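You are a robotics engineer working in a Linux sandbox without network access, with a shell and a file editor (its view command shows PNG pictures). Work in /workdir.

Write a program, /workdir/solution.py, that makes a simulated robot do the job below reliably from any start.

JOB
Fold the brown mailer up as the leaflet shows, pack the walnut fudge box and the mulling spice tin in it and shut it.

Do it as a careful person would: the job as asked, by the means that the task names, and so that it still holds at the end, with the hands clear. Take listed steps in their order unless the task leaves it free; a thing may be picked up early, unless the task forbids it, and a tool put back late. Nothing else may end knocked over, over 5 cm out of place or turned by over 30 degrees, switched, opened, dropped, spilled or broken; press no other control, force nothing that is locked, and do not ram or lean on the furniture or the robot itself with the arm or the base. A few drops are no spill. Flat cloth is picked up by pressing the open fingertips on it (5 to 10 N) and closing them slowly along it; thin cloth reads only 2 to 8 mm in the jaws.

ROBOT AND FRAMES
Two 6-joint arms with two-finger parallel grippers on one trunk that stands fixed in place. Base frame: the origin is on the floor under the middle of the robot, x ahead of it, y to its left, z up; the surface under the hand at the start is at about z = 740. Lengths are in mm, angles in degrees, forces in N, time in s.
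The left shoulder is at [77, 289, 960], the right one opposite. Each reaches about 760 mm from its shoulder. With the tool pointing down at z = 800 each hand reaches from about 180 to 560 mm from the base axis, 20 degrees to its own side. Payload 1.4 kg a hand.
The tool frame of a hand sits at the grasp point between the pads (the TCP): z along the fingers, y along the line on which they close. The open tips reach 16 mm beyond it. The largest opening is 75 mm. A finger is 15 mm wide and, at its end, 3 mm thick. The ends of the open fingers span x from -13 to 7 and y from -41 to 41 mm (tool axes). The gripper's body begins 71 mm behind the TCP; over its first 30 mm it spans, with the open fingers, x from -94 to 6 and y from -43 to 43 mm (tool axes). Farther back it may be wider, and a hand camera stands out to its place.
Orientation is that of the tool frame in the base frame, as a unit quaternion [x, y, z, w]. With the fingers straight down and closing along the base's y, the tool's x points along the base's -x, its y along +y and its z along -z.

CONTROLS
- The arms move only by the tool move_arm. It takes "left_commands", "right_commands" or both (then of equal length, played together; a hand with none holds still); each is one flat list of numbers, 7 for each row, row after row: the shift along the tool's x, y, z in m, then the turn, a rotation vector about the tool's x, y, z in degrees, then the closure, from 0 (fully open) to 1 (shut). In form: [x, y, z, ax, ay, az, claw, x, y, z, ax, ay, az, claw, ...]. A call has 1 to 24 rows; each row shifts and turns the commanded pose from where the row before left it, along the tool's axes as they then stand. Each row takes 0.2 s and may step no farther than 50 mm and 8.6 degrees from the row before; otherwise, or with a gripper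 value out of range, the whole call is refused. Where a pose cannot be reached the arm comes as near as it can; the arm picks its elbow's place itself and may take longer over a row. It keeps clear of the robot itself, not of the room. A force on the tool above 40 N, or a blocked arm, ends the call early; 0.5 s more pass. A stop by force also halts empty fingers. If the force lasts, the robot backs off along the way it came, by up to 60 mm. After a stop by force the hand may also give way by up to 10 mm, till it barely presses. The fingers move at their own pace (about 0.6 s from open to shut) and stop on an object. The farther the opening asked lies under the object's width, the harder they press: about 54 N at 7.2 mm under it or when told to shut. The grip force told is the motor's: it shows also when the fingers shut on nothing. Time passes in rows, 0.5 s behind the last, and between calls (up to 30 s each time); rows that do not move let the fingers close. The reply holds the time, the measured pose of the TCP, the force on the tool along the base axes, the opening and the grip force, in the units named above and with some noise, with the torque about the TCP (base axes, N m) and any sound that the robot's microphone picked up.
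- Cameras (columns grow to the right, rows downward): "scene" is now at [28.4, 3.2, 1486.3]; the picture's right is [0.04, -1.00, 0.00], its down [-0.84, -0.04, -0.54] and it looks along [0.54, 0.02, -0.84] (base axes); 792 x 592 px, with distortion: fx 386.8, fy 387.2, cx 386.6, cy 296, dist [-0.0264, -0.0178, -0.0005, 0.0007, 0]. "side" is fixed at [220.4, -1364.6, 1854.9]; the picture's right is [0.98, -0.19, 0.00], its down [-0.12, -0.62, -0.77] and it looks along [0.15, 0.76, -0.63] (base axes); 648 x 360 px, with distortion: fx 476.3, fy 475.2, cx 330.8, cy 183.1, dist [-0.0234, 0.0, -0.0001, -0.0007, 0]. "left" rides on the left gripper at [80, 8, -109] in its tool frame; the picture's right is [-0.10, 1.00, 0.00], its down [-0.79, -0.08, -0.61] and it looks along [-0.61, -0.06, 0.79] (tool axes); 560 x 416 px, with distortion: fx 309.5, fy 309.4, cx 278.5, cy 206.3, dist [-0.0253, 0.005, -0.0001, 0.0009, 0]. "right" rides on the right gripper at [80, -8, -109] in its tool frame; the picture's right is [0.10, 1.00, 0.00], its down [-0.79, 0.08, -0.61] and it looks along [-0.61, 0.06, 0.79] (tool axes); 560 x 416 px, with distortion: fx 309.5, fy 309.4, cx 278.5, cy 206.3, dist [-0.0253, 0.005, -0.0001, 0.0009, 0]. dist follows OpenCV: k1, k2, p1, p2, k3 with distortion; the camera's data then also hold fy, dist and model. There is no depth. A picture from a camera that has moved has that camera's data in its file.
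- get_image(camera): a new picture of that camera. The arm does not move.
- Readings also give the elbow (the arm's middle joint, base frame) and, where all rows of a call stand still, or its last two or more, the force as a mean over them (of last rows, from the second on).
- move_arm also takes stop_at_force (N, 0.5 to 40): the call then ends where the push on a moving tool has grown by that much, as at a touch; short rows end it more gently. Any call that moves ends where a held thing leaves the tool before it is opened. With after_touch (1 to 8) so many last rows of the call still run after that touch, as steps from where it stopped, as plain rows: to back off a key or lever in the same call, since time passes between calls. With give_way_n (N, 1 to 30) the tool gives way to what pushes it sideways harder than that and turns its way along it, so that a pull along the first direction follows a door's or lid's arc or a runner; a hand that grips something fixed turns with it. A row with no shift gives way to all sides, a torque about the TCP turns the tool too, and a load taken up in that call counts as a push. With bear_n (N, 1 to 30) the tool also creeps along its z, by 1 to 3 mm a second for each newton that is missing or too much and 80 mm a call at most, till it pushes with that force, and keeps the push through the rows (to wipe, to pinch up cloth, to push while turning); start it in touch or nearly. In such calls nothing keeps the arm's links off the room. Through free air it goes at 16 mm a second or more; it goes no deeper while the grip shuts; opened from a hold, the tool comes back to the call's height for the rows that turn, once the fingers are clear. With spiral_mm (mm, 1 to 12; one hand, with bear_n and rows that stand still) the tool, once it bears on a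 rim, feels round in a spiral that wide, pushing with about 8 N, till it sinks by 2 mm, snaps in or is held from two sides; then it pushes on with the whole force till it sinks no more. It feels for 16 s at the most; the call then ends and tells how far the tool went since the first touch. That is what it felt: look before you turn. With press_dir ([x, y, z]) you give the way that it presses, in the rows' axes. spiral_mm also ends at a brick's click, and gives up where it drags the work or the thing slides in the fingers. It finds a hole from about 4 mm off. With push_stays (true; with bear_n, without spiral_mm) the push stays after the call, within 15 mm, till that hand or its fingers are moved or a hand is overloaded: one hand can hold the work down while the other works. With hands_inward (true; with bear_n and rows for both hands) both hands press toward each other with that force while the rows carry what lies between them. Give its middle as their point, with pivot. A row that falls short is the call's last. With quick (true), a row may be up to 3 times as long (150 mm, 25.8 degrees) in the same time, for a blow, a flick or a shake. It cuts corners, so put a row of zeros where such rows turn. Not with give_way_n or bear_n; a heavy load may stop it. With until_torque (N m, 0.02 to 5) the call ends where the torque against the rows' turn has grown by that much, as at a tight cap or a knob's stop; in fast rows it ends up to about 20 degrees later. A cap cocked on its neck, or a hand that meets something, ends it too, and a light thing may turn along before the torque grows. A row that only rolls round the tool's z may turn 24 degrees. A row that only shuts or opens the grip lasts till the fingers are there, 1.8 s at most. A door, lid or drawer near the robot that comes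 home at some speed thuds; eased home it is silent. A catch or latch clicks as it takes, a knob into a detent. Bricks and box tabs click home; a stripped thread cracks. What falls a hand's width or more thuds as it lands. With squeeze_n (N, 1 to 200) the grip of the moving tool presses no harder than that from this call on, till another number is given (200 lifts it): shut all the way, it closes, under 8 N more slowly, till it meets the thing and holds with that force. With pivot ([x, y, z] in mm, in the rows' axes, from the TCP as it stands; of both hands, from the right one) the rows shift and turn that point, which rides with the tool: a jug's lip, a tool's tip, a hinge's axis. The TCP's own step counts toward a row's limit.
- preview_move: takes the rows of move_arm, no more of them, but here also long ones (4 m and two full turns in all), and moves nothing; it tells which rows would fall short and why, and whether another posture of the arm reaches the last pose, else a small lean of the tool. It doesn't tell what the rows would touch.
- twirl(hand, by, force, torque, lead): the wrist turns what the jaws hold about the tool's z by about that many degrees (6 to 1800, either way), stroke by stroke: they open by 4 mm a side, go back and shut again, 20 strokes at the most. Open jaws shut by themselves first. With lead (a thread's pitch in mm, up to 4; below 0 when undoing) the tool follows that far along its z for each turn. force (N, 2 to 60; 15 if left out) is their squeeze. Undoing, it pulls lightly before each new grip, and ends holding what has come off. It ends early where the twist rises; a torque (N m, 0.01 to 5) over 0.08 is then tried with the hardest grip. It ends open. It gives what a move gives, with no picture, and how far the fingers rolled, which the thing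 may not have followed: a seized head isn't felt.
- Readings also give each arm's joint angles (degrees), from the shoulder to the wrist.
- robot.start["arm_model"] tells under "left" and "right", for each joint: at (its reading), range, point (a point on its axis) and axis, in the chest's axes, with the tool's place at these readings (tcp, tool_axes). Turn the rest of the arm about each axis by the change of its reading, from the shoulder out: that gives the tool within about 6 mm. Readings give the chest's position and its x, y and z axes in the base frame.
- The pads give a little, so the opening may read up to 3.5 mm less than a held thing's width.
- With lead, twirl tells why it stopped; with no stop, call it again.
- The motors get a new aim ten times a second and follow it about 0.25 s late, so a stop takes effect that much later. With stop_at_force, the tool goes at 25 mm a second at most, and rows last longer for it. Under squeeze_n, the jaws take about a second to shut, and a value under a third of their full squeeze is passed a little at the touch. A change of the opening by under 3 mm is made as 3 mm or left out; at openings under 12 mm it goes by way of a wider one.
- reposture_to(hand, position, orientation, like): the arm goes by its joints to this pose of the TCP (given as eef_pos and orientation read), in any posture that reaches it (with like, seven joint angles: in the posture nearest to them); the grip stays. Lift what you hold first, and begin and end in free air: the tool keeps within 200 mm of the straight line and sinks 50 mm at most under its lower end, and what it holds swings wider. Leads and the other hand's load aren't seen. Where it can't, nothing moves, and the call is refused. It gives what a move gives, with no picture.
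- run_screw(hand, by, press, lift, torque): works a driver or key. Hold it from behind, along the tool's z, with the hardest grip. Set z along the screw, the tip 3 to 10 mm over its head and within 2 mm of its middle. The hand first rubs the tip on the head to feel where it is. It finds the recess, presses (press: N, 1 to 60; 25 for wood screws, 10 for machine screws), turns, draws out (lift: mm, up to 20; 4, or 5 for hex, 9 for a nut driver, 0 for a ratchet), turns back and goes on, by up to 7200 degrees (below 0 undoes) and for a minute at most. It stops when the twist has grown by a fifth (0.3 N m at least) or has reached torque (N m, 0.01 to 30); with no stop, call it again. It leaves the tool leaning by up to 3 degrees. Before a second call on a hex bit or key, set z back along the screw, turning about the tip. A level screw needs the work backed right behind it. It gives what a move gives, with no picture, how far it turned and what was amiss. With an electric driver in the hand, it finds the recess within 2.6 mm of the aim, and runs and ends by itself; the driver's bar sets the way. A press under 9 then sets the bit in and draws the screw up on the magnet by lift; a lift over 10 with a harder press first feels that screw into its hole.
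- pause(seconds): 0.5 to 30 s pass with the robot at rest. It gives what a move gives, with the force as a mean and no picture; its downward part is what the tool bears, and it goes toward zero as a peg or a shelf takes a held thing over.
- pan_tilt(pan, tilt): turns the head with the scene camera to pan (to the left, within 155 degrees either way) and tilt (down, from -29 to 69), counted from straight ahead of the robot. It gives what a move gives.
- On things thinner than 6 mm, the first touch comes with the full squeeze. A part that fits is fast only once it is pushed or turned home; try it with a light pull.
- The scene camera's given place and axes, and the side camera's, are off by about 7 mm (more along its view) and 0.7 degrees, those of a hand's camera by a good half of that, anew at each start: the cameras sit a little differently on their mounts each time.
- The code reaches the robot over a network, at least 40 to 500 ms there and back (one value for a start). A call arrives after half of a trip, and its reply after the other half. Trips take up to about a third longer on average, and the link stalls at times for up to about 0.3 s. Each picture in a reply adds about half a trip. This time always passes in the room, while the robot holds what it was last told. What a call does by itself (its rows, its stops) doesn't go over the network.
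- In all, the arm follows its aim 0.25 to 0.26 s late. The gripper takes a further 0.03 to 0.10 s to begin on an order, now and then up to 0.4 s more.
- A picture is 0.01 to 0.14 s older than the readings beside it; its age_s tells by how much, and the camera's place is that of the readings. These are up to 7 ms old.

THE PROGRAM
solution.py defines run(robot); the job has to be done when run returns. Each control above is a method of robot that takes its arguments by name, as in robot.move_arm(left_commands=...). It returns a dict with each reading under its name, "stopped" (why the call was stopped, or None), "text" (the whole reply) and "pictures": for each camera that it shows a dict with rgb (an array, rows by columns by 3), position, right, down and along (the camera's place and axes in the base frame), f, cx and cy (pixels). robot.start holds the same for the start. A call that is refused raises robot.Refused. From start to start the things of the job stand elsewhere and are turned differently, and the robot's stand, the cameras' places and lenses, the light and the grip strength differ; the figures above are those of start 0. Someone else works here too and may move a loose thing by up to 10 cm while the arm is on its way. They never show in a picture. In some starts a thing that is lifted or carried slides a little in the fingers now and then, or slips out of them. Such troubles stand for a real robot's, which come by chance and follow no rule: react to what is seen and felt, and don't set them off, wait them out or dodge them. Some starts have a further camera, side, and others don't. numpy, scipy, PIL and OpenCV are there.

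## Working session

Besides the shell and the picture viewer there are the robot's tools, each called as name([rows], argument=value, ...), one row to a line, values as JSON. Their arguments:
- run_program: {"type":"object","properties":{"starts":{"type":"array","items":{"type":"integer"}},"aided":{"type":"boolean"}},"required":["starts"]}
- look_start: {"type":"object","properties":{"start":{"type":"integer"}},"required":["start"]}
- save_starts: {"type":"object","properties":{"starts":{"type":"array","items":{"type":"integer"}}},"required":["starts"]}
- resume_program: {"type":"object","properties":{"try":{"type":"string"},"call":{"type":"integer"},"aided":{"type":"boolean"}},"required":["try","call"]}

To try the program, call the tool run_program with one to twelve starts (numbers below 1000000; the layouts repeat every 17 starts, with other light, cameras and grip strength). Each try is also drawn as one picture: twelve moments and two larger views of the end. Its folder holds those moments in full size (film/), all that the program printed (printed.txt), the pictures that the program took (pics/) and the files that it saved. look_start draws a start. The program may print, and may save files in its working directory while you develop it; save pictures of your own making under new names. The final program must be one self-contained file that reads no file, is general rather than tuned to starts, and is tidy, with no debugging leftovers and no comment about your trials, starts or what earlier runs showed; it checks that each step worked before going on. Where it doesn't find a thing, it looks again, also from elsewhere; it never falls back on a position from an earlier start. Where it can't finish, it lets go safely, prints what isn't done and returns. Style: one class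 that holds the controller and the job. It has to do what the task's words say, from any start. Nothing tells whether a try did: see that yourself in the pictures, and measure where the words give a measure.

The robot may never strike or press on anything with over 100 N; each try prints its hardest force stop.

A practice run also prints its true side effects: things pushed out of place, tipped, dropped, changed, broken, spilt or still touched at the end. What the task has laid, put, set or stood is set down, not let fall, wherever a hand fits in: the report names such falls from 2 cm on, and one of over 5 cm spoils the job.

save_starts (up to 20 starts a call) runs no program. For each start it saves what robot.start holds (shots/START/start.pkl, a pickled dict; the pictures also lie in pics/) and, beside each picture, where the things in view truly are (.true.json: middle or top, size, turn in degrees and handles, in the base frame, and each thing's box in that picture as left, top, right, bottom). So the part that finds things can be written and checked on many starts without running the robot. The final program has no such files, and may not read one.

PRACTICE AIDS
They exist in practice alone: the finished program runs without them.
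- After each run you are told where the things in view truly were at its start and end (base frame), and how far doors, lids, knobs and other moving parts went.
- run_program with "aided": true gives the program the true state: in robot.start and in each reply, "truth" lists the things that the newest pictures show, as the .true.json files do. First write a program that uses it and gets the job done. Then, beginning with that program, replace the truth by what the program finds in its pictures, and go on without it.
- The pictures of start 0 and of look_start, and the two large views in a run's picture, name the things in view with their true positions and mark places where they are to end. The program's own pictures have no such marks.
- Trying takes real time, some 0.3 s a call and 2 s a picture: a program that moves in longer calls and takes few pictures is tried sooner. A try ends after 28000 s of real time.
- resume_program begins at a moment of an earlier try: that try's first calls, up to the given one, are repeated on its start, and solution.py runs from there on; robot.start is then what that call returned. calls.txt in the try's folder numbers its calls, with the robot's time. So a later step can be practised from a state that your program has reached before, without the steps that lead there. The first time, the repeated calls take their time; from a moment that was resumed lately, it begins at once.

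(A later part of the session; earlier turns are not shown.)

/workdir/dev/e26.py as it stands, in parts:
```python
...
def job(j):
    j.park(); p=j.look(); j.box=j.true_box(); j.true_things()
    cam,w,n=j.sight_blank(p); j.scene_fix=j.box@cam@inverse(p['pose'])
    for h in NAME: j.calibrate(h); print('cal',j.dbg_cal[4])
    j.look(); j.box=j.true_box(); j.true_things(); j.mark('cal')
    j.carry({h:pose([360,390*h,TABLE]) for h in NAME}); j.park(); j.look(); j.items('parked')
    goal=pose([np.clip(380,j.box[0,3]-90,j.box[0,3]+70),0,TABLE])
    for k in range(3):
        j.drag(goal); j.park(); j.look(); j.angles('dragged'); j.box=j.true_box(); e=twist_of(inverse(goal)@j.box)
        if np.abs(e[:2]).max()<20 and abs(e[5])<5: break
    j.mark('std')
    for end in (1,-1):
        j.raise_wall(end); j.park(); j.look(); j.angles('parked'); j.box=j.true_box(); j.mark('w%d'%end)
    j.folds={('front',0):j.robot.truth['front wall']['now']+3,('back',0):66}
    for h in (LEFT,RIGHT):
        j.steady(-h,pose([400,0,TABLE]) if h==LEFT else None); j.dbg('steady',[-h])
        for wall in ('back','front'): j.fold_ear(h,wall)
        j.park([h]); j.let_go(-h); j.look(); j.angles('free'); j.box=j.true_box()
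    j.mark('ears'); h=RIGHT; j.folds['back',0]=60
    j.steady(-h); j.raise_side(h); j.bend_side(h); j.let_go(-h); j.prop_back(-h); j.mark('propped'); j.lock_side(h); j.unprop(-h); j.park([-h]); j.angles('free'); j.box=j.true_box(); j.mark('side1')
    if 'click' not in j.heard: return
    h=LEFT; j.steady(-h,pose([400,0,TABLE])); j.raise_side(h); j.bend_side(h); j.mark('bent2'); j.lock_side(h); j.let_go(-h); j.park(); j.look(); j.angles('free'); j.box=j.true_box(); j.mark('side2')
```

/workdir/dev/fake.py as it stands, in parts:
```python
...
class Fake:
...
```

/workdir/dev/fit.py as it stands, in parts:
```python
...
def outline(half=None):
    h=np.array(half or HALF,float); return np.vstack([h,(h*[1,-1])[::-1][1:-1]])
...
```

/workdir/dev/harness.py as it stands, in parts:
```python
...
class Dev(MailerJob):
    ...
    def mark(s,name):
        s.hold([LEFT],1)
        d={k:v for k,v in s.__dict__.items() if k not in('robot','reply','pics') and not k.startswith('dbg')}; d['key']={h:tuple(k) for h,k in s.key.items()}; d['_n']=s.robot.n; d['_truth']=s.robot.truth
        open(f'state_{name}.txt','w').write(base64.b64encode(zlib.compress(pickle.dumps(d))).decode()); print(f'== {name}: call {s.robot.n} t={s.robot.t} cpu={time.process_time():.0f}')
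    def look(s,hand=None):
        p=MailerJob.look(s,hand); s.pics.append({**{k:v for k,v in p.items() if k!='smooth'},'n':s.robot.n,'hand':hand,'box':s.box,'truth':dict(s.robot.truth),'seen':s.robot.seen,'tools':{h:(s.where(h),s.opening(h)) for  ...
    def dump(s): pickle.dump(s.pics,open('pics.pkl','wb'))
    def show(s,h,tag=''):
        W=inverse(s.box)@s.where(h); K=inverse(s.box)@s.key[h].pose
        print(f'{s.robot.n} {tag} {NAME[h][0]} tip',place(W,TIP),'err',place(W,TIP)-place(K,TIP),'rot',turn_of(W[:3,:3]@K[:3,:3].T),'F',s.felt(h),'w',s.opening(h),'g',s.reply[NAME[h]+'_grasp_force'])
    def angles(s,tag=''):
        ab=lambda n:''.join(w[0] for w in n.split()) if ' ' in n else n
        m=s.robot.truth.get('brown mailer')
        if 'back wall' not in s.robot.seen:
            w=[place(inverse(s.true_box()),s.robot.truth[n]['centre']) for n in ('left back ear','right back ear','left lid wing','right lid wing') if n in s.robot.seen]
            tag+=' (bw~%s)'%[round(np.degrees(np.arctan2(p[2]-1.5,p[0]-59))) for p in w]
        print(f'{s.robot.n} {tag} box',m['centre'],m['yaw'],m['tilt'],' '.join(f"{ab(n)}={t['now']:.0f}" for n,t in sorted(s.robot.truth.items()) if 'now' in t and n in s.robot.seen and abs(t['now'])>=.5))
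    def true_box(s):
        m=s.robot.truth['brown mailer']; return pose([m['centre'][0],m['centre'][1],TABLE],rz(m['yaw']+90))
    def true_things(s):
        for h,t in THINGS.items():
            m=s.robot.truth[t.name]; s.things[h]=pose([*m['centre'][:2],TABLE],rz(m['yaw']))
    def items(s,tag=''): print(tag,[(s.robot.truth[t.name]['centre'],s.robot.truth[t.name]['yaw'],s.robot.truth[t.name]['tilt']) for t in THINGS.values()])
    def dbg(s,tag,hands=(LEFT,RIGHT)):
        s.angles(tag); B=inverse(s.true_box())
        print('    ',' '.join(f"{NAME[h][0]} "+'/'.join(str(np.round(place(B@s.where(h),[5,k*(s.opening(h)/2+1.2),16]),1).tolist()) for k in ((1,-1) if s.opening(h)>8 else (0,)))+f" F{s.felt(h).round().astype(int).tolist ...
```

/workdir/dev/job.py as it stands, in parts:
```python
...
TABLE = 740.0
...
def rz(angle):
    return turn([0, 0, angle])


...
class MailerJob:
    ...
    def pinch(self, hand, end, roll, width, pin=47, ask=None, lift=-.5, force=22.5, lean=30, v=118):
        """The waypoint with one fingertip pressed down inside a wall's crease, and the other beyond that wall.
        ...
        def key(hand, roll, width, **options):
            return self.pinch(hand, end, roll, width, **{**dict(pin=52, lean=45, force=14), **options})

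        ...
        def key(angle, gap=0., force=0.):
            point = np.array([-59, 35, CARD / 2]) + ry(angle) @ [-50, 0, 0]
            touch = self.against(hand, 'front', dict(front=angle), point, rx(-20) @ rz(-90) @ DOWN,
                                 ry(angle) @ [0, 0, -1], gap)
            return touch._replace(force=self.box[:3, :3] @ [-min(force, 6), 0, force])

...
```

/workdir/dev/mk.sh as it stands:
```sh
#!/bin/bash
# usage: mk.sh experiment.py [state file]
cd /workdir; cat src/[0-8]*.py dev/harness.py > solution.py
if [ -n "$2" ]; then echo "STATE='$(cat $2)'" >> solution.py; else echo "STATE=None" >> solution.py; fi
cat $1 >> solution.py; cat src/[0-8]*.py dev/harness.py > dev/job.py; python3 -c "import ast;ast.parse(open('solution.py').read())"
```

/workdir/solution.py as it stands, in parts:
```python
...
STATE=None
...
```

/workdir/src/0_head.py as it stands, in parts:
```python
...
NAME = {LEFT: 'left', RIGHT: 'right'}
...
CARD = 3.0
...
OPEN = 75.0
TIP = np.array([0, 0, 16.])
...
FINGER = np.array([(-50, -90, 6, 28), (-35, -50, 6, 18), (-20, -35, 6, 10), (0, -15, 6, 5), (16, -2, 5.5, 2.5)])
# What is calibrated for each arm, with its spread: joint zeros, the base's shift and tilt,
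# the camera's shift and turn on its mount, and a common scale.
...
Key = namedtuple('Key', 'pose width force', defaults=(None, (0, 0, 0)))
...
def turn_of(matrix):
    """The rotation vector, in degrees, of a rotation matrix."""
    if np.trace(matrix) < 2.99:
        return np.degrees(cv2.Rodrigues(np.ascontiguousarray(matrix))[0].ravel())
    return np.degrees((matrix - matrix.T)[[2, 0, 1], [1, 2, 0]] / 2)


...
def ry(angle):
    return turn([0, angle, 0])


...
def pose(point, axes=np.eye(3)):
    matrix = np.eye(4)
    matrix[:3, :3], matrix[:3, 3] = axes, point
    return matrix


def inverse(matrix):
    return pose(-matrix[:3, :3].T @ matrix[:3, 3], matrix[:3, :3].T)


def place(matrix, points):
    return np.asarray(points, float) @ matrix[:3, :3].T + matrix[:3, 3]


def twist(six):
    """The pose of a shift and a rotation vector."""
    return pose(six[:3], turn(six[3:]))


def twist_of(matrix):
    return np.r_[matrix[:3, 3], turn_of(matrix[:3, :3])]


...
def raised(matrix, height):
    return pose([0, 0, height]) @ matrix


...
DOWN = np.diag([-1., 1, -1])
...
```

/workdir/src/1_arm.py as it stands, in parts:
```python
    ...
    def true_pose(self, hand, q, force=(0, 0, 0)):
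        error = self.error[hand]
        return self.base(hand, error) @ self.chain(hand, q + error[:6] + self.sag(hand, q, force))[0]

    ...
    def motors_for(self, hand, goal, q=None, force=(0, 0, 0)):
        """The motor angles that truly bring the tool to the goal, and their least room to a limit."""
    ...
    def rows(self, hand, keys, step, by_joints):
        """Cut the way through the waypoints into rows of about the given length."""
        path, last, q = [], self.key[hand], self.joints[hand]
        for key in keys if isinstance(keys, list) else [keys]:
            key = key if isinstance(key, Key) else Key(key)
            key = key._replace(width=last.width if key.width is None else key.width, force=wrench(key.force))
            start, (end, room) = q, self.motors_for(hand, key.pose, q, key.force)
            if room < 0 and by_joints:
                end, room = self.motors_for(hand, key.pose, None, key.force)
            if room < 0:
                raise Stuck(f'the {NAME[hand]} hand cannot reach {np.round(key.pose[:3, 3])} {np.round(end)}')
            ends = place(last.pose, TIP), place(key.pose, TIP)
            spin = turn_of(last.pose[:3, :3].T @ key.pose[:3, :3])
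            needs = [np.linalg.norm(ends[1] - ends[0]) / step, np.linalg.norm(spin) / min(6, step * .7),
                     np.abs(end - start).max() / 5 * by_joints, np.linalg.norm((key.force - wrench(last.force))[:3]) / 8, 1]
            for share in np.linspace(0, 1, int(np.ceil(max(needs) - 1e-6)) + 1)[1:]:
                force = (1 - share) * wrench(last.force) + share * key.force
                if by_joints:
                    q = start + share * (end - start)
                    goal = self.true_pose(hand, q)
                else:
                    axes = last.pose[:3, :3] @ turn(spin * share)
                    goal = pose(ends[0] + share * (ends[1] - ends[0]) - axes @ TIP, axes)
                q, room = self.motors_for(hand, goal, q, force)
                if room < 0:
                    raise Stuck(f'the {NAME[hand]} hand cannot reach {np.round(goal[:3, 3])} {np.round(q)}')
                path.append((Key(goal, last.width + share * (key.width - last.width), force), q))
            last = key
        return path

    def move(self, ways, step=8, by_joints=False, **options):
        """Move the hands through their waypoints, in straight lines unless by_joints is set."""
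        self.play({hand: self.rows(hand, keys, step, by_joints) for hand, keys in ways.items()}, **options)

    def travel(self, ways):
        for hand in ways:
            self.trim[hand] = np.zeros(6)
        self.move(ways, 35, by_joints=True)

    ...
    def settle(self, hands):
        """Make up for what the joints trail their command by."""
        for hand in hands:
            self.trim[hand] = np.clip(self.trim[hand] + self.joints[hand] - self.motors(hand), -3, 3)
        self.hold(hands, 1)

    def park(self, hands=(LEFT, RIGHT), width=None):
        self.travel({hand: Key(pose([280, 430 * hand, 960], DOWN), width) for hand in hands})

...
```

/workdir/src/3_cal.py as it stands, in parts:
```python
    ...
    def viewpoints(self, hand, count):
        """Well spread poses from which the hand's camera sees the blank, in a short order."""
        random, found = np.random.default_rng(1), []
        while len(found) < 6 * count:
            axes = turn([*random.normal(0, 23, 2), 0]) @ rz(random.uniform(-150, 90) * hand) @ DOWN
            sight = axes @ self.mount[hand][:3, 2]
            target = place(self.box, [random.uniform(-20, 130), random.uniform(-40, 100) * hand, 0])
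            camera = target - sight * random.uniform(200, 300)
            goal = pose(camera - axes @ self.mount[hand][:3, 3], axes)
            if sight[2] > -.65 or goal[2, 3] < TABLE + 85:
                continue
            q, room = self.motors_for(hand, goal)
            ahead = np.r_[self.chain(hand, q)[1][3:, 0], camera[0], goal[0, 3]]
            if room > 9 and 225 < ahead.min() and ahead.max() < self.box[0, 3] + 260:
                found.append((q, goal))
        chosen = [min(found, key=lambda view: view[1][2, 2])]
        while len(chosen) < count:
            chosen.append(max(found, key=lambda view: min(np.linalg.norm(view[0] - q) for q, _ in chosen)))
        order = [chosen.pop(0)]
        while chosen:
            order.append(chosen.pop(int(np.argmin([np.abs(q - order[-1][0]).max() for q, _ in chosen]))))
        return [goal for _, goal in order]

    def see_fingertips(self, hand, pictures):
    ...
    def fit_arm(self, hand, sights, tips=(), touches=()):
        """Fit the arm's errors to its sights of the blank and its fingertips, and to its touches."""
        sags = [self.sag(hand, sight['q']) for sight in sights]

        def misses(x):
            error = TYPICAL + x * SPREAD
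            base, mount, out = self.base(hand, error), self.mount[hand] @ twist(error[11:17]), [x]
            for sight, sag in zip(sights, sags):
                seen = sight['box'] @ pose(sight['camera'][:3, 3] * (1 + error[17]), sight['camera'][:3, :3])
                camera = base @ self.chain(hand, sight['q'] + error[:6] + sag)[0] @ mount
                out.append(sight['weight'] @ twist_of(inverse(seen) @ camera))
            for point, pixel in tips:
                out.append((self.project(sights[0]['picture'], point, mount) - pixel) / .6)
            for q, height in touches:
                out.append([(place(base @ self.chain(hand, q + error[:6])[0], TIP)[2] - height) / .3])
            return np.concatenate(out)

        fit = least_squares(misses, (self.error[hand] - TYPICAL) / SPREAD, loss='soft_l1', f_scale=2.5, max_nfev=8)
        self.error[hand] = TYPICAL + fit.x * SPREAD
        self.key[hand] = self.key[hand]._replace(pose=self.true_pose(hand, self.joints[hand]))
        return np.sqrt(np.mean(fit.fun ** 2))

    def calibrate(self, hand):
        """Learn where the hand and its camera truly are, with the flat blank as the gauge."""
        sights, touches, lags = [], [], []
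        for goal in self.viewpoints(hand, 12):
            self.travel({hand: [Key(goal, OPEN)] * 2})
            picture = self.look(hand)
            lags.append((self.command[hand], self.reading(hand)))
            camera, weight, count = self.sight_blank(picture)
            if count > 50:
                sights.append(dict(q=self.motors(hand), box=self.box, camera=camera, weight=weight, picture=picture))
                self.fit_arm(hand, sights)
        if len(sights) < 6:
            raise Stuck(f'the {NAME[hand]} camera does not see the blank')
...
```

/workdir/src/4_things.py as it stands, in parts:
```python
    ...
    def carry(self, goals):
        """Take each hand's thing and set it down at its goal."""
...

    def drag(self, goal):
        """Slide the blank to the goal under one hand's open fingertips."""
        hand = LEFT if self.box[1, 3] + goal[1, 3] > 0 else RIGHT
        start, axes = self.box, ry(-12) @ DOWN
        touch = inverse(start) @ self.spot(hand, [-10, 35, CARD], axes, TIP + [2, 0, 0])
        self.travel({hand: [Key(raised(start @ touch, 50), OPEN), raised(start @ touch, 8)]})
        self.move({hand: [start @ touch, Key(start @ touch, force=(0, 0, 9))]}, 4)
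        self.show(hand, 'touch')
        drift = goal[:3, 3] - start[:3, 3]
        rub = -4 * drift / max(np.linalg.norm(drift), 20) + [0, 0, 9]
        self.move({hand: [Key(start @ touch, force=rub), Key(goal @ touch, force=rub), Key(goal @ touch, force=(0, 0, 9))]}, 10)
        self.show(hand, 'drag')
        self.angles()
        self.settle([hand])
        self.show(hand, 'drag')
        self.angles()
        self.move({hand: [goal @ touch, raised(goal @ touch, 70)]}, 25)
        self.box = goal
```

```bash
cd /workdir
python3 - <<'E'
p='src/0_head.py'; s=open(p).read()
s=s.replace("# What is calibrated for each arm","""# The hand's outermost points in the tool's frame: open fingertips, body and camera.
HULL = np.array([(x, y * side, z) for x, y, z in ((0, 41, 16), (6, 52, -66), (-94, 52, -52), (91, 19, -98))
                 for side in (1, -1)], float)
# What is calibrated for each arm"""); open(p,'w').write(s)
p='src/1_arm.py'; s=open(p).read()
s=s.replace("""                    q = start + share * (end - start)
                    goal = self.true_pose(hand, q)
""","""                    q = start + share * (end - start)
                    while place(self.true_pose(hand, q), HULL)[:, 2].min() < lowest:
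                        q[1] -= .5
                    goal = self.true_pose(hand, q)
""")
s=s.replace("""            spin = turn_of(last.pose""","""            lowest = min(place(at, HULL)[:, 2].min() for at in (last.pose, key.pose)) - 8
            spin = turn_of(last.pose""")
open(p,'w').write(s)
p='src/3_cal.py'; s=open(p).read()
s=s.replace("        return [goal for _, goal in order]\n","        return [q for q, _ in order]\n")
s=s.replace('''"""Well spread poses from which''','''"""Well spread postures from which''')
s=s.replace("""        for goal in self.viewpoints(hand, 12):
            self.travel({hand: [Key(goal, OPEN)] * 2})""","""        for q in self.viewpoints(hand, 12):
            self.travel({hand: [Key(self.true_pose(hand, q), OPEN)] * 2})""")
s=s.replace("if room > 9 and 225","if room > 9 and q[2] > 42 and 225")
s=s.replace("loss='soft_l1', f_scale=2.5, max_nfev=8)","loss='cauchy' if touches else 'soft_l1',\n                            f_scale=2.5, max_nfev=8)")
s=s.replace("return np.sqrt(np.mean(fit.fun ** 2))","return np.percentile(np.abs(fit.fun), 80)")
open(p,'w').write(s)
p='src/4_things.py'; s=open(p).read()
s=s[:s.index("    def drag(self")]+'''    def drag(self, goal):
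        """Slide and turn the blank to the goal under a fingertip of each hand."""
        start, axes = self.box, ry(-10) @ DOWN
        way = [start @ twist(twist_of(inverse(start) @ goal) * share) for share in np.linspace(0, 1, 5)]

        def poses(hand, point):
            return [pose(place(box, [point[0], point[1] * hand, CARD]) - axes @ TIP, axes) for box in way]

        def room(hand, point):
            ends = [raised(at, lift) for at in poses(hand, point)[::4] for lift in (0, 55)]
            return min(min(self.motors_for(hand, at)[1], (at[0, 3] - 290) / 3, 15) for at in ends)

        points = (0, 130), (-35, 130), (35, 130), (90, 120), (-90, 120), (180, 110)
        paths = {hand: poses(hand, max(points, key=lambda point: room(hand, point))) for hand in NAME}
        self.travel({hand: [Key(raised(path[0], 55), 0), raised(path[0], 8)] for hand, path in paths.items()})
        self.move({hand: [path[0], Key(path[0], force=(0, 0, 7))] for hand, path in paths.items()}, 4)
        rubs = {hand: (path[0] - path[-1])[:3, 3] for hand, path in paths.items()}
        rubs = {hand: 6 * rub / max(np.linalg.norm(rub), 15) + [0, 0, 7] for hand, rub in rubs.items()}
        self.move({hand: [Key(at, force=rubs[hand]) for at in path] for hand, path in paths.items()}, 10)
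        for hand in NAME: self.show(hand, 'drag')
        self.angles()
        self.move({hand: [path[-1], raised(path[-1], 55)] for hand, path in paths.items()}, 25)
        self.box = goal
'''
open(p,'w').write(s)
p='dev/harness.py'; s=open(p).read()
s=s.replace("    def true_box(s):\n","    def true_box(s):\n        if hasattr(s.robot.r,'cmd') and s.box is not None: return s.box\n"); open(p,'w').write(s)
E
sed -i 's/goal=pose(\[np.clip(380,j.box\[0,3\]-90,j.box\[0,3\]+70),0,TABLE\])/goal=pose([np.clip(380,j.box[0,3]-90,j.box[0,3]+75),0,TABLE])/' dev/e26.py
dev/mk.sh dev/e26.py && for n in 0 4 8 11 14; do python3 dev/fake.py $n 2>&1 | grep -E "STUCK|Error|==|cal " | cut -c1-200 | tr '\n' ';'; echo; done
```

```text
cal 0.5878956155947958;cal 0.5766025653272577;== cal: call 73 t=127.1 cpu=9;== std: call 92 t=162.8 cpu=10;== w1: call 106 t=196.0 cpu=11;== w-1: call 126 t=241.6 cpu=11;STUCK the right hand cannot reach [176. -54. 749.] [ 105.   90.  150. -100.  159.  -79.];
cal 0.552983367708881;cal 0.5979581288496096;== cal: call 72 t=123.4 cpu=9;== std: call 91 t=160.1 cpu=10;== w1: call 105 t=193.5 cpu=10;== w-1: call 125 t=239.1 cpu=11;STUCK the right hand cannot reach [143. -54. 749.] [ 114.   85.  147. -100.  168.  -73.];
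cal 0.5863113464017474;cal 0.4995618941269998;== cal: call 72 t=122.6 cpu=9;== std: call 91 t=161.3 cpu=10;== w1: call 105 t=194.5 cpu=10;== w-1: call 125 t=240.1 cpu=11;STUCK the right hand cannot reach [176. -54. 749.] [ 105.   90.  150. -100.  160.  -79.];
cal 0.5333975097019812;cal 0.5636259977723959;== cal: call 73 t=121.3 cpu=7;== std: call 92 t=159.4 cpu=8;== w1: call 106 t=192.6 cpu=9;== w-1: call 126 t=238.2 cpu=9;KeyError: 'front wall';
cal 0.5381375914512775;cal 0.6111851676112076;== cal: call 73 t=128.1 cpu=8;== std: call 92 t=164.0 cpu=9;== w1: call 106 t=197.2 cpu=9;== w-1: call 126 t=242.8 cpu=10;STUCK the right hand cannot reach [176. -54. 749.] [ 105.   90.  150. -100.  160.  -79.];
```

```bash
cd /workdir && sed -i "s/j.robot.truth\['front wall'\]\['now'\]+3/max(70,j.robot.truth.get('front wall',{'now':84})['now'])+3/" dev/e26.py && dev/mk.sh dev/e26.py && for n in 4; do python3 dev/fake.py $n 2>&1 | grep -E "STUCK|Error|==|cal " | cut -c1-200 | tr '\n' ';'; echo; done
```

```text
cal 0.552983367708881;cal 0.5979581288496096;== cal: call 72 t=123.4 cpu=7;== std: call 91 t=160.1 cpu=7;== w1: call 105 t=193.5 cpu=8;== w-1: call 125 t=239.1 cpu=8;== ears: call 166 t=325.8 cpu=10;== propped: call 189 t=371.3 cpu=10;== side1: call 204 t=393.2 cpu=10;
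```

run_program(starts=[4,8,14], aided=true)

```text
start 4: the program ran to its end; ended at 236 s after 111 calls; force stops 0; side effects: none; picture: runs/050_start4/film.png
truly, at the start (base frame, mm): brown mailer middle [272.0, -24.0, 741.0], turned -107.0 degrees; walnut fudge box middle [328.0, 281.0, 750.0], turned -102.0 degrees; brown mailer inside top [276.0, -25.0, 743.0], turned -107.0 degrees; mulling spice tin middle [344.0, -349.0, 749.0], turned -73.0 degrees; brown mailer left outer wall middle [309.0, 101.0, 741.0], turned to -0.0 degrees (shut 90.0, open 0.0); brown mailer left wall top middle [319.0, 134.0, 741.0], turned to 0.0 degrees (shut 90.0, open 0.0); brown mailer left inner wall middle [329.0, 167.0, 741.0], turned to 0.0 degrees (shut 90.0, open 0.0); brown mailer left back ear middle [392.0, 67.0, 741.0], turned to 0.0 degrees (shut 90.0, open 0.0); brown mailer left front ear middle [221.0, 118.0, 741.0], turned to -0.0 degrees (shut 90.0, open 0.0); brown mailer back wall middle [359.0, -49.0, 741.0], turned to -0.0 degrees (shut 90.0, open 0.0); brown mailer front wall middle [186.0, 2.0, 741.0], turned to 0.0 degrees (shut 90.0, open 0.0); brown mailer right back ear middle [324.0, -165.0, 741.0], turned to 0.0 degrees (shut 90.0, open 0.0); brown mailer right outer wall middle [236.0, -148.0, 741.0], turned to -0.0 degrees (shut 90.0, open 0.0); brown mailer left lid wing middle [477.0, 31.0, 741.0], turned to 0.0 degrees (shut 90.0, open 0.0); brown mailer right wall top middle [226.0, -182.0, 741.0], turned to 0.0 degrees (shut 90.0, open 0.0); brown mailer right inner wall middle [216.0, -215.0, 741.0], turned to 0.0 degrees (shut 90.0, open 0.0)
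truly, at the end (base frame, mm): brown mailer middle [314.0, 13.0, 742.0], turned -107.0 degrees; walnut fudge box middle [359.0, 391.0, 750.0], turned 0.0 degrees; brown mailer inside top [318.0, 12.0, 743.0], turned -107.0 degrees; mulling spice tin middle [364.0, -389.0, 749.0], turned 0.0 degrees; brown mailer left back ear middle [435.0, 103.0, 742.0], turned to 0.0 degrees (shut 90.0, open 0.0); brown mailer right lid wing middle [454.0, -145.0, 742.0], turned to -0.0 degrees (shut 90.0, open 0.0); brown mailer right back ear middle [364.0, -129.0, 742.0], turned to 0.1 degrees (shut 90.0, open 0.0); brown mailer left outer wall middle [353.0, 138.0, 742.0], turned to 0.0 degrees (shut 90.0, open 0.0); brown mailer left wall top middle [363.0, 171.0, 742.0], turned to 0.4 degrees (shut 90.0, open 0.0); brown mailer lid middle [486.0, -39.0, 742.0], turned to 0.1 degrees (shut 90.0, open 0.0); brown mailer left inner wall middle [373.0, 204.0, 742.0], turned to -0.0 degrees (shut 90.0, open 0.0); brown mailer left lid wing middle [519.0, 66.0, 742.0], turned to 0.1 degrees (shut 90.0, open 0.0); brown mailer back wall middle [401.0, -13.0, 741.0], turned to -0.0 degrees (shut 90.0, open 0.0); brown mailer tuck flap middle [567.0, -64.0, 742.0], turned to 0.1 degrees (shut 90.0, open 0.0); brown mailer right outer wall middle [276.0, -111.0, 742.0], turned to -0.0 degrees (shut 90.0, open 0.0); brown mailer right wall top middle [266.0, -144.0, 742.0], turned to 0.1 degrees (shut 90.0, open 0.0)
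truly, parts that move: brown mailer left outer wall turns from 90 (shut) to 0 (open) degrees: -0 at the start, -0 to -0 on the way, 0 at the end; brown mailer left wall top turns from 90 (shut) to 0 (open) degrees: 0 at the start, 0 to 0.4 on the way, 0.4 at the end; brown mailer left inner wall turns from 90 (shut) to 0 (open) degrees: 0 at the start, 0 to 0 on the way, -0 at the end; brown mailer left back ear turns from 90 (shut) to 0 (open) degrees: 0 at the start, 0 to 0 on the way, 0 at the end; brown mailer left front ear turns from 90 (shut) to 0 (open) degrees: -0 at the start, -0 to -0 on the way, 0 at the end; brown mailer back wall turns from 90 (shut) to 0 (open) degrees: -0 at the start, -0 to -0 on the way, -0 at the end; brown mailer front wall turns from 90 (shut) to 0 (open) degrees: 0 at the start, 0 to 0 on the way, 0 at the end; brown mailer right back ear turns from 90 (shut) to 0 (open) degrees: 0 at the start, 0 to 0.1 on the way, 0.1 at the end
cal 1.6604020919182112
cal 1.4327113808944372
== cal: call 72 t=144.8 cpu=9
parked [([359.0, 391.0, 750.0], 0.0, 0), ([364.0, -389.0, 749.0], 0.0, 0)]
87 drag l tip [ 65.  187.2   4.9] err [4.9 7.7 1.9] rot [ 1.8 -1.   0.6] F [-1.2 -1.4  5.7] w 0.0 g 12.2
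87 drag r tip [279.8   1.5   4.3] err [10.8  9.2  1.3] rot [ 2.2 -2.3  0.1] F [-0.1 -0.7  7.5] w 0.0 g 0.6
87  box [314.0, 13.0, 742.0] -105.0 0 
90 dragged (bw~[1, 179, 1]) box [313.0, 13.0, 742.0] -106.0 0 
== std: call 91 t=186.7 cpu=10
95 up box [314.0, 13.0, 742.0] -106.0 0 
     l [101.3,117.3,28.5]/[57.5,117.3,6.0] F[-5,5,23] w47 g0 r [58.2,-120.5,3.0]/[101.7,-120.2,26.5] F[3,0,7] w47 g0
98 up box [314.0, 13.0, 742.0] -106.0 0 
     l [101.0,115.8,28.4]/[56.8,116.0,5.7] F[-6,2,22] w47 g0 r [59.2,-118.6,3.4]/[102.5,-118.1,26.7] F[3,2,3] w47 g0
101 up box [314.0, 14.0, 742.0] -107.0 0 
     l [100.4,116.0,27.4]/[56.7,116.1,5.4] F[-7,6,27] w47 g0 r [59.0,-118.8,3.0]/[102.5,-118.7,26.1] F[3,1,4] w47 g0
104 up box [315.0, 13.0, 742.0] -107.0 0 
     l [101.6,116.2,28.1]/[57.4,116.3,5.6] F[-4,5,24] w47 g0 r [57.8,-120.2,3.2]/[102.2,-119.9,26.8] F[0,-1,8] w48 g0
107 up box [314.0, 14.0, 742.0] -107.0 0 
     l [101.6,115.5,29.2]/[56.7,115.6,5.9] F[-3,4,19] w48 g0 r [57.7,-118.8,3.3]/[103.6,-118.7,27.9] F[3,1,4] w50 g0
110 up box [315.0, 14.0, 742.0] -107.0 0 
     l [100.5,116.2,28.1]/[56.9,116.3,5.8] F[-4,3,23] w47 g0 r [58.4,-119.2,3.2]/[102.1,-118.9,26.7] F[3,1,5] w47 g0
STUCK a wall does not come off the table
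111 stuck box [314.0, 13.0, 742.0] -107.0 0 
     l [124.8,117.8,3.1]/[47.4,118.0,7.2] F[-3,1,0] w75 g0 r [45.8,-117.4,8.2]/[122.8,-117.3,4.1] F[-3,1,0] w75 g0

start 8: the program ran to its end; ended at 217 s after 111 calls; force stops 0; side effects: gift box lid is still touched; picture: runs/050_start8/film.png
truly, at the start (base frame, mm): brown mailer middle [320.0, 95.0, 741.0], turned -61.0 degrees; walnut fudge box middle [373.0, 409.0, 750.0], turned -83.0 degrees; brown mailer inside top [324.0, 97.0, 743.0], turned -61.0 degrees; mulling spice tin middle [393.0, -192.0, 749.0], turned -68.0 degrees; brown mailer right front ear middle [302.0, -55.0, 741.0], turned to -0.0 degrees (shut 90.0, open 0.0); brown mailer left back ear middle [339.0, 244.0, 741.0], turned to 0.0 degrees (shut 90.0, open 0.0); brown mailer left lid wing middle [424.0, 279.0, 741.0], turned to 0.0 degrees (shut 90.0, open 0.0); brown mailer front wall middle [242.0, 51.0, 741.0], turned to 0.0 degrees (shut 90.0, open 0.0); brown mailer right outer wall middle [384.0, -19.0, 741.0], turned to -0.0 degrees (shut 90.0, open 0.0); brown mailer left inner wall middle [223.0, 268.0, 741.0], turned to 0.0 degrees (shut 90.0, open 0.0); brown mailer right wall top middle [401.0, -49.0, 741.0], turned to 0.0 degrees (shut 90.0, open 0.0); brown mailer left wall top middle [240.0, 239.0, 741.0], turned to 0.0 degrees (shut 90.0, open 0.0); brown mailer left outer wall middle [257.0, 208.0, 741.0], turned to -0.0 degrees (shut 90.0, open 0.0); brown mailer right inner wall middle [418.0, -79.0, 741.0], turned to 0.0 degrees (shut 90.0, open 0.0); brown mailer back wall middle [399.0, 139.0, 741.0], turned to -0.0 degrees (shut 90.0, open 0.0); brown mailer lid middle [477.0, 182.0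, 741.0], turned to -0.0 degrees (shut 90.0, open 0.0)
truly, at the end (base frame, mm): brown mailer middle [335.0, 17.0, 742.0], turned -70.0 degrees; walnut fudge box middle [361.0, 392.0, 750.0], turned 0.0 degrees; brown mailer inside top [339.0, 19.0, 743.0], turned -70.0 degrees; mulling spice tin middle [304.0, -229.0, 749.0], turned -69.0 degrees; brown mailer right back ear middle [460.0, -67.0, 742.0], turned to 0.0 degrees (shut 90.0, open 0.0); brown mailer lid middle [504.0, 78.0, 741.0], turned to 0.0 degrees (shut 90.0, open 0.0); brown mailer left lid wing middle [467.0, 182.0, 742.0], turned to 0.2 degrees (shut 90.0, open 0.0); brown mailer right wall top middle [391.0, -138.0, 742.0], turned to 0.5 degrees (shut 90.0, open 0.0); brown mailer right inner wall middle [402.0, -170.0, 742.0], turned to 0.0 degrees (shut 90.0, open 0.0); brown mailer back wall middle [420.0, 48.0, 742.0], turned to -0.0 degrees (shut 90.0, open 0.0); brown mailer right outer wall middle [379.0, -105.0, 742.0], turned to 0.0 degrees (shut 90.0, open 0.0); brown mailer left back ear middle [378.0, 161.0, 742.0], turned to 0.1 degrees (shut 90.0, open 0.0); brown mailer tuck flap middle [584.0, 107.0, 742.0], turned to 0.1 degrees (shut 90.0, open 0.0); brown mailer right lid wing middle [542.0, -26.0, 742.0], turned to 0.0 degrees (shut 90.0, open 0.0); brown mailer right front ear middle [292.0, -127.0, 742.0], turned to 0.0 degrees (shut 90.0, open 0.0); brown mailer left outer wall middle [291.0, 140.0, 742.0], turned to 0.0 degrees (shut 90.0, open 0.0)
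truly, parts that move: brown mailer right front ear turns from 90 (shut) to 0 (open) degrees: -0 at the start, -0 to -0 on the way, 0 at the end; brown mailer left back ear turns from 90 (shut) to 0 (open) degrees: 0 at the start, 0 to 0.1 on the way, 0.1 at the end; brown mailer left lid wing turns from 90 (shut) to 0 (open) degrees: 0 at the start, 0 to 0.2 on the way, 0.2 at the end; brown mailer front wall turns from 90 (shut) to 0 (open) degrees: 0 at the start, 0 to 0 on the way, 0 at the end; brown mailer right outer wall turns from 90 (shut) to 0 (open) degrees: -0 at the start, -0.1 to -0 on the way, 0 at the end; brown mailer left inner wall turns from 90 (shut) to 0 (open) degrees: 0 at the start, 0 to 0 on the way, -0 at the end; brown mailer right wall top turns from 90 (shut) to 0 (open) degrees: 0 at the start, 0 to 0.5 on the way, 0.5 at the end; brown mailer left wall top turns from 90 (shut) to 0 (open) degrees: 0 at the start, 0 to 0.2 on the way, 0.2 at the end
cal 1.1243921920922277
cal 1.1307613213130479
== cal: call 72 t=129.8 cpu=10
parked [([361.0, 392.0, 750.0], 0.0, 0), ([304.0, -229.0, 749.0], -69.0, 0)]
87 drag l tip [153.5 -71.    4.4] err [ 10.2 -20.1   1.4] rot [-4.3 -2.3  0.1] F [-3.5  1.7  1.7] w 0.0 g 19.0
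87 drag r tip [ -51.1 -220.8    4.1] err [5.5 5.1 1.1] rot [ 1.7 -1.3 -0.6] F [ 0.3  6.1 11.1] w 0.0 g 8.7
87  box [339.0, 18.0, 741.0] -70.0 0 
90 dragged (bw~[180, 1]) box [338.0, 17.0, 742.0] -70.0 0 
== std: call 91 t=170.7 cpu=11
95 up box [339.0, 17.0, 742.0] -70.0 0 rwt=0
     l [111.0,118.2,29.6]/[65.6,118.0,4.5] F[-1,3,17] w50 g0 r [59.4,-116.4,5.4]/[104.5,-116.4,29.6] F[2,1,9] w49 g0
98 up box [338.0, 16.0, 742.0] -70.0 0 rwt=0
     l [108.5,114.5,28.7]/[63.8,114.7,4.5] F[2,-2,11] w48 g0 r [61.7,-115.6,5.3]/[104.9,-115.7,28.9] F[0,-1,12] w47 g0
101 up box [338.0, 17.0, 742.0] -70.0 0 
     l [105.9,114.8,28.6]/[63.1,115.0,5.2] F[2,-1,8] w46 g0 r [59.7,-116.1,5.1]/[103.8,-116.0,28.6] F[-1,-1,14] w48 g0
104 up box [337.0, 17.0, 742.0] -70.0 0 rwt=0
     l [109.2,114.3,30.3]/[64.4,114.4,5.0] F[2,-2,8] w49 g0 r [59.2,-116.2,5.3]/[104.3,-116.1,29.5] F[1,0,12] w49 g0
107 up box [337.0, 17.0, 742.0] -70.0 0 rwt=0
     l [106.2,114.2,28.1]/[63.1,114.1,4.4] F[0,1,13] w47 g0 r [59.4,-115.7,5.0]/[104.2,-115.5,28.9] F[-1,-1,11] w48 g0
110 up box [336.0, 17.0, 742.0] -70.0 0 rwt=0
     l [106.1,114.7,29.1]/[62.3,114.9,4.9] F[2,0,11] w48 g0 r [60.4,-116.1,5.1]/[104.4,-115.9,28.8] F[0,1,10] w48 g0
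STUCK a wall does not come off the table
111 stuck box [335.0, 17.0, 742.0] -70.0 0 rwt=0
     l [122.5,115.5,2.6]/[45.3,115.5,6.7] F[-3,1,3] w75 g0 r [46.4,-117.1,7.6]/[123.6,-117.2,3.6] F[-3,-1,1] w75 g0

start 14: the program ran to its end; ended at 230 s after 112 calls; force stops 0; side effects: gift box right back ear is still touched; picture: runs/050_start14/film.png
truly, at the start (base frame, mm): brown mailer middle [449.0, -8.0, 741.0], turned -80.0 degrees; walnut fudge box middle [451.0, 338.0, 750.0], turned -81.0 degrees; brown mailer inside top [453.0, -7.0, 743.0], turned -80.0 degrees; mulling spice tin middle [464.0, -319.0, 749.0], turned -83.0 degrees; brown mailer left front ear middle [341.0, 97.0, 741.0], turned to -0.0 degrees (shut 90.0, open 0.0); brown mailer front wall middle [360.0, -23.0, 741.0], turned to 0.0 degrees (shut 90.0, open 0.0); brown mailer left outer wall middle [427.0, 121.0, 741.0], turned to -0.0 degrees (shut 90.0, open 0.0); brown mailer left wall top middle [421.0, 155.0, 741.0], turned to 0.0 degrees (shut 90.0, open 0.0); brown mailer left inner wall middle [416.0, 189.0, 741.0], turned to 0.0 degrees (shut 90.0, open 0.0); brown mailer right front ear middle [382.0, -142.0, 741.0], turned to -0.0 degrees (shut 90.0, open 0.0); brown mailer left back ear middle [517.0, 127.0, 741.0], turned to 0.0 degrees (shut 90.0, open 0.0); brown mailer back wall middle [539.0, 8.0, 741.0], turned to -0.0 degrees (shut 90.0, open 0.0); brown mailer right outer wall middle [471.0, -136.0, 741.0], turned to -0.0 degrees (shut 90.0, open 0.0); brown mailer right inner wall middle [483.0, -204.0, 741.0], turned to 0.0 degrees (shut 90.0, open 0.0); brown mailer right wall top middle [477.0, -170.0, 741.0], turned to 0.0 degrees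 (shut 90.0, open 0.0); brown mailer left lid wing middle [608.0, 131.0, 741.0], turned to 0.0 degrees (shut 90.0, open 0.0)
truly, at the end (base frame, mm): brown mailer middle [394.0, -4.0, 742.0], turned -86.0 degrees; walnut fudge box middle [363.0, 389.0, 750.0], turned 0.0 degrees; brown mailer inside top [398.0, -3.0, 743.0], turned -86.0 degrees; mulling spice tin middle [359.0, -387.0, 749.0], turned 0.0 degrees; brown mailer left back ear middle [474.0, 124.0, 742.0], turned to 0.0 degrees (shut 90.0, open 0.0); brown mailer right back ear middle [492.0, -118.0, 741.0], turned to -0.0 degrees (shut 90.0, open 0.0); brown mailer right outer wall middle [404.0, -133.0, 742.0], turned to 0.0 degrees (shut 90.0, open 0.0); brown mailer right wall top middle [407.0, -168.0, 742.0], turned to 0.1 degrees (shut 90.0, open 0.0); brown mailer left outer wall middle [384.0, 126.0, 742.0], turned to -0.0 degrees (shut 90.0, open 0.0); brown mailer left wall top middle [381.0, 161.0, 742.0], turned to 0.2 degrees (shut 90.0, open 0.0); brown mailer left lid wing middle [565.0, 120.0, 742.0], turned to 0.2 degrees (shut 90.0, open 0.0); brown mailer right inner wall middle [409.0, -202.0, 742.0], turned to 0.0 degrees (shut 90.0, open 0.0); brown mailer left inner wall middle [379.0, 195.0, 742.0], turned to 0.0 degrees (shut 90.0, open 0.0); brown mailer right lid wing middle [582.0, -100.0, 742.0], turned to 0.1 degrees (shut 90.0, open 0.0); brown mailer back wall middle [484.0, 3.0, 742.0], turned to -0.0 degrees (shut 90.0, open 0.0); brown mailer right front ear middle [314.0, -131.0, 742.0], turned to 0.0 degrees (shut 90.0, open 0.0)
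truly, parts that move: brown mailer left front ear turns from 90 (shut) to 0 (open) degrees: -0 at the start, -0 to -0 on the way, 0 at the end; brown mailer front wall turns from 90 (shut) to 0 (open) degrees: 0 at the start, 0 to 0 on the way, 0 at the end; brown mailer left outer wall turns from 90 (shut) to 0 (open) degrees: -0 at the start, -0 to -0 on the way, -0 at the end; brown mailer left wall top turns from 90 (shut) to 0 (open) degrees: 0 at the start, 0 to 0.2 on the way, 0.2 at the end; brown mailer left inner wall turns from 90 (shut) to 0 (open) degrees: 0 at the start, 0 to 0 on the way, 0 at the end; brown mailer right front ear turns from 90 (shut) to 0 (open) degrees: -0 at the start, -0 to -0 on the way, 0 at the end; brown mailer left back ear turns from 90 (shut) to 0 (open) degrees: 0 at the start, 0 to 0 on the way, 0 at the end; brown mailer back wall turns from 90 (shut) to 0 (open) degrees: -0 at the start, -0 to -0 on the way, -0 at the end
cal 1.2880075343381205
cal 1.3729337710591158
== cal: call 73 t=142.1 cpu=11
parked [([363.0, 389.0, 750.0], 0.0, 0), ([359.0, -387.0, 749.0], 0.0, 0)]
88 drag l tip [-43.1 145.6   4.5] err [ 0.9 -2.2  1.5] rot [-0.5 -0.5 -0.1] F [ 4.3 -1.  12.1] w 0.0 g 0.0
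88 drag r tip [ -78.5 -107.2    3.9] err [10.6  1.   0.9] rot [-0.1 -2.2  0. ] F [ 5.7 -0.2 11.2] w 0.0 g 17.6
88  box [398.0, -2.0, 742.0] -86.0 0 
91 dragged (bw~[1, 1]) box [397.0, -2.0, 742.0] -86.0 0 
== std: call 92 t=181.6 cpu=12
96 up box [397.0, -2.0, 742.0] -86.0 0 
     l [108.1,117.4,30.3]/[63.6,117.3,5.3] F[1,0,12] w49 g0 r [62.0,-117.7,4.8]/[106.7,-117.3,29.3] F[3,1,9] w49 g0
99 up box [396.0, -2.0, 742.0] -86.0 0 
     l [107.6,117.1,29.1]/[65.1,117.2,5.5] F[0,0,12] w46 g0 r [61.9,-116.8,4.7]/[106.9,-116.4,29.4] F[2,0,10] w49 g0
102 up box [395.0, -2.0, 742.0] -86.0 0 
     l [103.6,117.6,28.5]/[58.9,117.5,5.2] F[-5,4,22] w48 g0 r [63.0,-116.4,5.0]/[107.3,-116.1,29.6] F[3,1,7] w48 g0
105 up box [395.0, -3.0, 742.0] -86.0 0 
     l [105.0,117.2,28.4]/[60.1,117.2,5.0] F[-6,4,24] w48 g0 r [62.8,-116.4,5.0]/[106.7,-116.0,29.1] F[4,2,6] w48 g0
108 up box [395.0, -3.0, 742.0] -86.0 0 
     l [104.0,117.3,28.6]/[59.1,117.1,5.0] F[-7,4,25] w48 g0 r [61.6,-116.4,4.3]/[106.6,-116.1,29.0] F[3,1,9] w49 g0
111 up box [395.0, -3.0, 742.0] -86.0 0 
     l [104.8,117.6,28.5]/[60.1,117.5,5.2] F[-5,3,22] w48 g0 r [62.7,-116.1,4.6]/[105.6,-115.6,28.1] F[2,0,8] w46 g0
STUCK a wall does not come off the table
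112 stuck box [394.0, -4.0, 742.0] -86.0 0 
     l [125.6,118.5,1.8]/[48.4,118.3,6.4] F[-4,1,1] w75 g0 r [47.0,-116.9,7.5]/[124.0,-116.6,3.7] F[-3,-1,1] w75 g0
```

```bash
cd /workdir
python3 - <<'E'
p='dev/harness.py'; s=open(p).read()
s=s.replace("hasattr(s.robot.r,'cmd')","type(s.robot.r).__name__=='Fake'"); open(p,'w').write(s)
p='src/4_things.py'; s=open(p).read()
s=s[:s.index("    def drag(self")]+'''    def slide(self, goal):
        """Slide and turn the blank to the goal, between two fingertips set in opposite notches of its outline."""
        way = [self.box @ twist(twist_of(inverse(self.box) @ goal) * share) for share in np.linspace(0, 1, 5)]

        def tool(hand, diagonal, swing, box, gap=0., lift=0.):
            axes = ry(-8) @ rz(-swing * hand) @ DOWN
            point = [hand * diagonal * (63 + gap), hand * (152 + gap), lift]
            return pose(place(box, point) - axes @ TIP, axes)

        def room(hand, diagonal, swing):
            tools = [tool(hand, diagonal, swing, box, 12, lift) for box in way[::4] for lift in (0, 55)]
            return min(min(self.motors_for(hand, at)[1], (place(at, HULL)[:, 0].min() - 165) / 2) for at in tools)

        swings = {diagonal: {hand: max((0, 30, 60, 80), key=lambda swing: min(room(hand, diagonal, swing), 12))
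                             for hand in NAME} for diagonal in (1, -1)}
        diagonal = max(swings, key=lambda side: min(room(hand, side, swings[side][hand]) for hand in NAME))

        def keys(*stages):
            return {hand: [Key(tool(hand, diagonal, swings[diagonal][hand], box, gap, lift), 0, (0, 0, force))
                           for box, gap, lift, force in stages] for hand in NAME}

        self.travel(keys((way[0], 12, 55, 0), (way[0], 12, 8, 0)))
        self.move(keys((way[0], 12, 0, 0), (way[0], 12, 0, 3), *((box, -5, 0, 3) for box in way)), 9)
        for hand in NAME: self.show(hand, 'drag')
        self.angles()
        self.move(keys((goal, -5, 1, 0)))
        self.settle(NAME)
        self.move(keys((goal, 8, 1, 0), (goal, 12, 55, 0)), 14)
        self.box = goal
'''
open(p,'w').write(s)
E
cat > dev/e27.py <<'E'
def run(robot):
    j=Dev(robot,STATE)
    try: job(j)
    except Stuck as e: print('STUCK',e); j.dbg('stuck')
    j.dump()
def job(j):
    for k in range(2):
        j.true_things(); G={h:pose([360,390*h,TABLE]) for h in NAME if np.linalg.norm(j.things[h][:2,3]-[360,390*h])>30}
        if G: j.carry(G); j.park(); j.look(); j.items('parked')
    goal=pose([np.clip(380,j.box[0,3]-90,j.box[0,3]+75),0,TABLE])
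    for k in range(3):
        j.slide(goal); j.park(); j.look(); j.angles('dragged'); j.box=j.true_box(); e=twist_of(inverse(goal)@j.box)
        if np.abs(e[:2]).max()<15 and abs(e[5])<4: break
    j.mark('std'); end=1
    def both(*keys): return {h:[j.pinch(h,end,*n,**o) for *n,o in keys] for h in NAME}
    free=dict(force=0)
    j.travel(both((-3,OPEN,dict(free,lift=70)),(-3,OPEN,dict(free,lift=8)))); j.settle(NAME); j.dbg('above')
    j.move(both((-3,OPEN,dict(free,lift=0)),(-4,OPEN,{})),4); j.dbg('down')
    j.move(both(*[(-4+k/3,max(a,68),dict(ask=a)) for k,a in enumerate((71,67,63,59.5))]),8,squeeze_n=8); j.dbg('closed')
    j.move(both((5,66,48,dict(ask=55,force=21))),4); j.dbg('5')
    j.move(both((16,66,48,dict(ask=53,force=21))),8); j.dbg('16')
    j.move(both((28,62,53,dict(ask=48,force=14))),8); j.dbg('28')
E
dev/mk.sh dev/e27.py runs/050_start4/state_cal.txt && python3 dev/fake.py 4 2>&1 | grep -E "STUCK|Error|==|cal " | cut -c1-200
cat > dev/t10.py <<'E'
import sys; sys.path.insert(0,'/workdir/dev')
from fake import *
for n in range(17):
    f=Fake(n); j=Dev(f); j.dbg=j.show=j.angles=lambda *a:None; j.park(); j.box=f.B
    try: j.slide(pose([np.clip(380,j.box[0,3]-90,j.box[0,3]+75),0,TABLE])); print(n,'ok',end='; ')
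    except Stuck as e: print(n,e)
E
python3 dev/t10.py
```

```text
== std: call 104 t=61.1 cpu=3
0 ok; 1 ok; 2 ok; 3 ok; 4 ok; 5 ok; 6 ok; 7 ok; 8 ok; 9 ok; 10 ok; 11 ok; 12 ok; 13 ok; 14 ok; 15 ok; 16 ok; 
```

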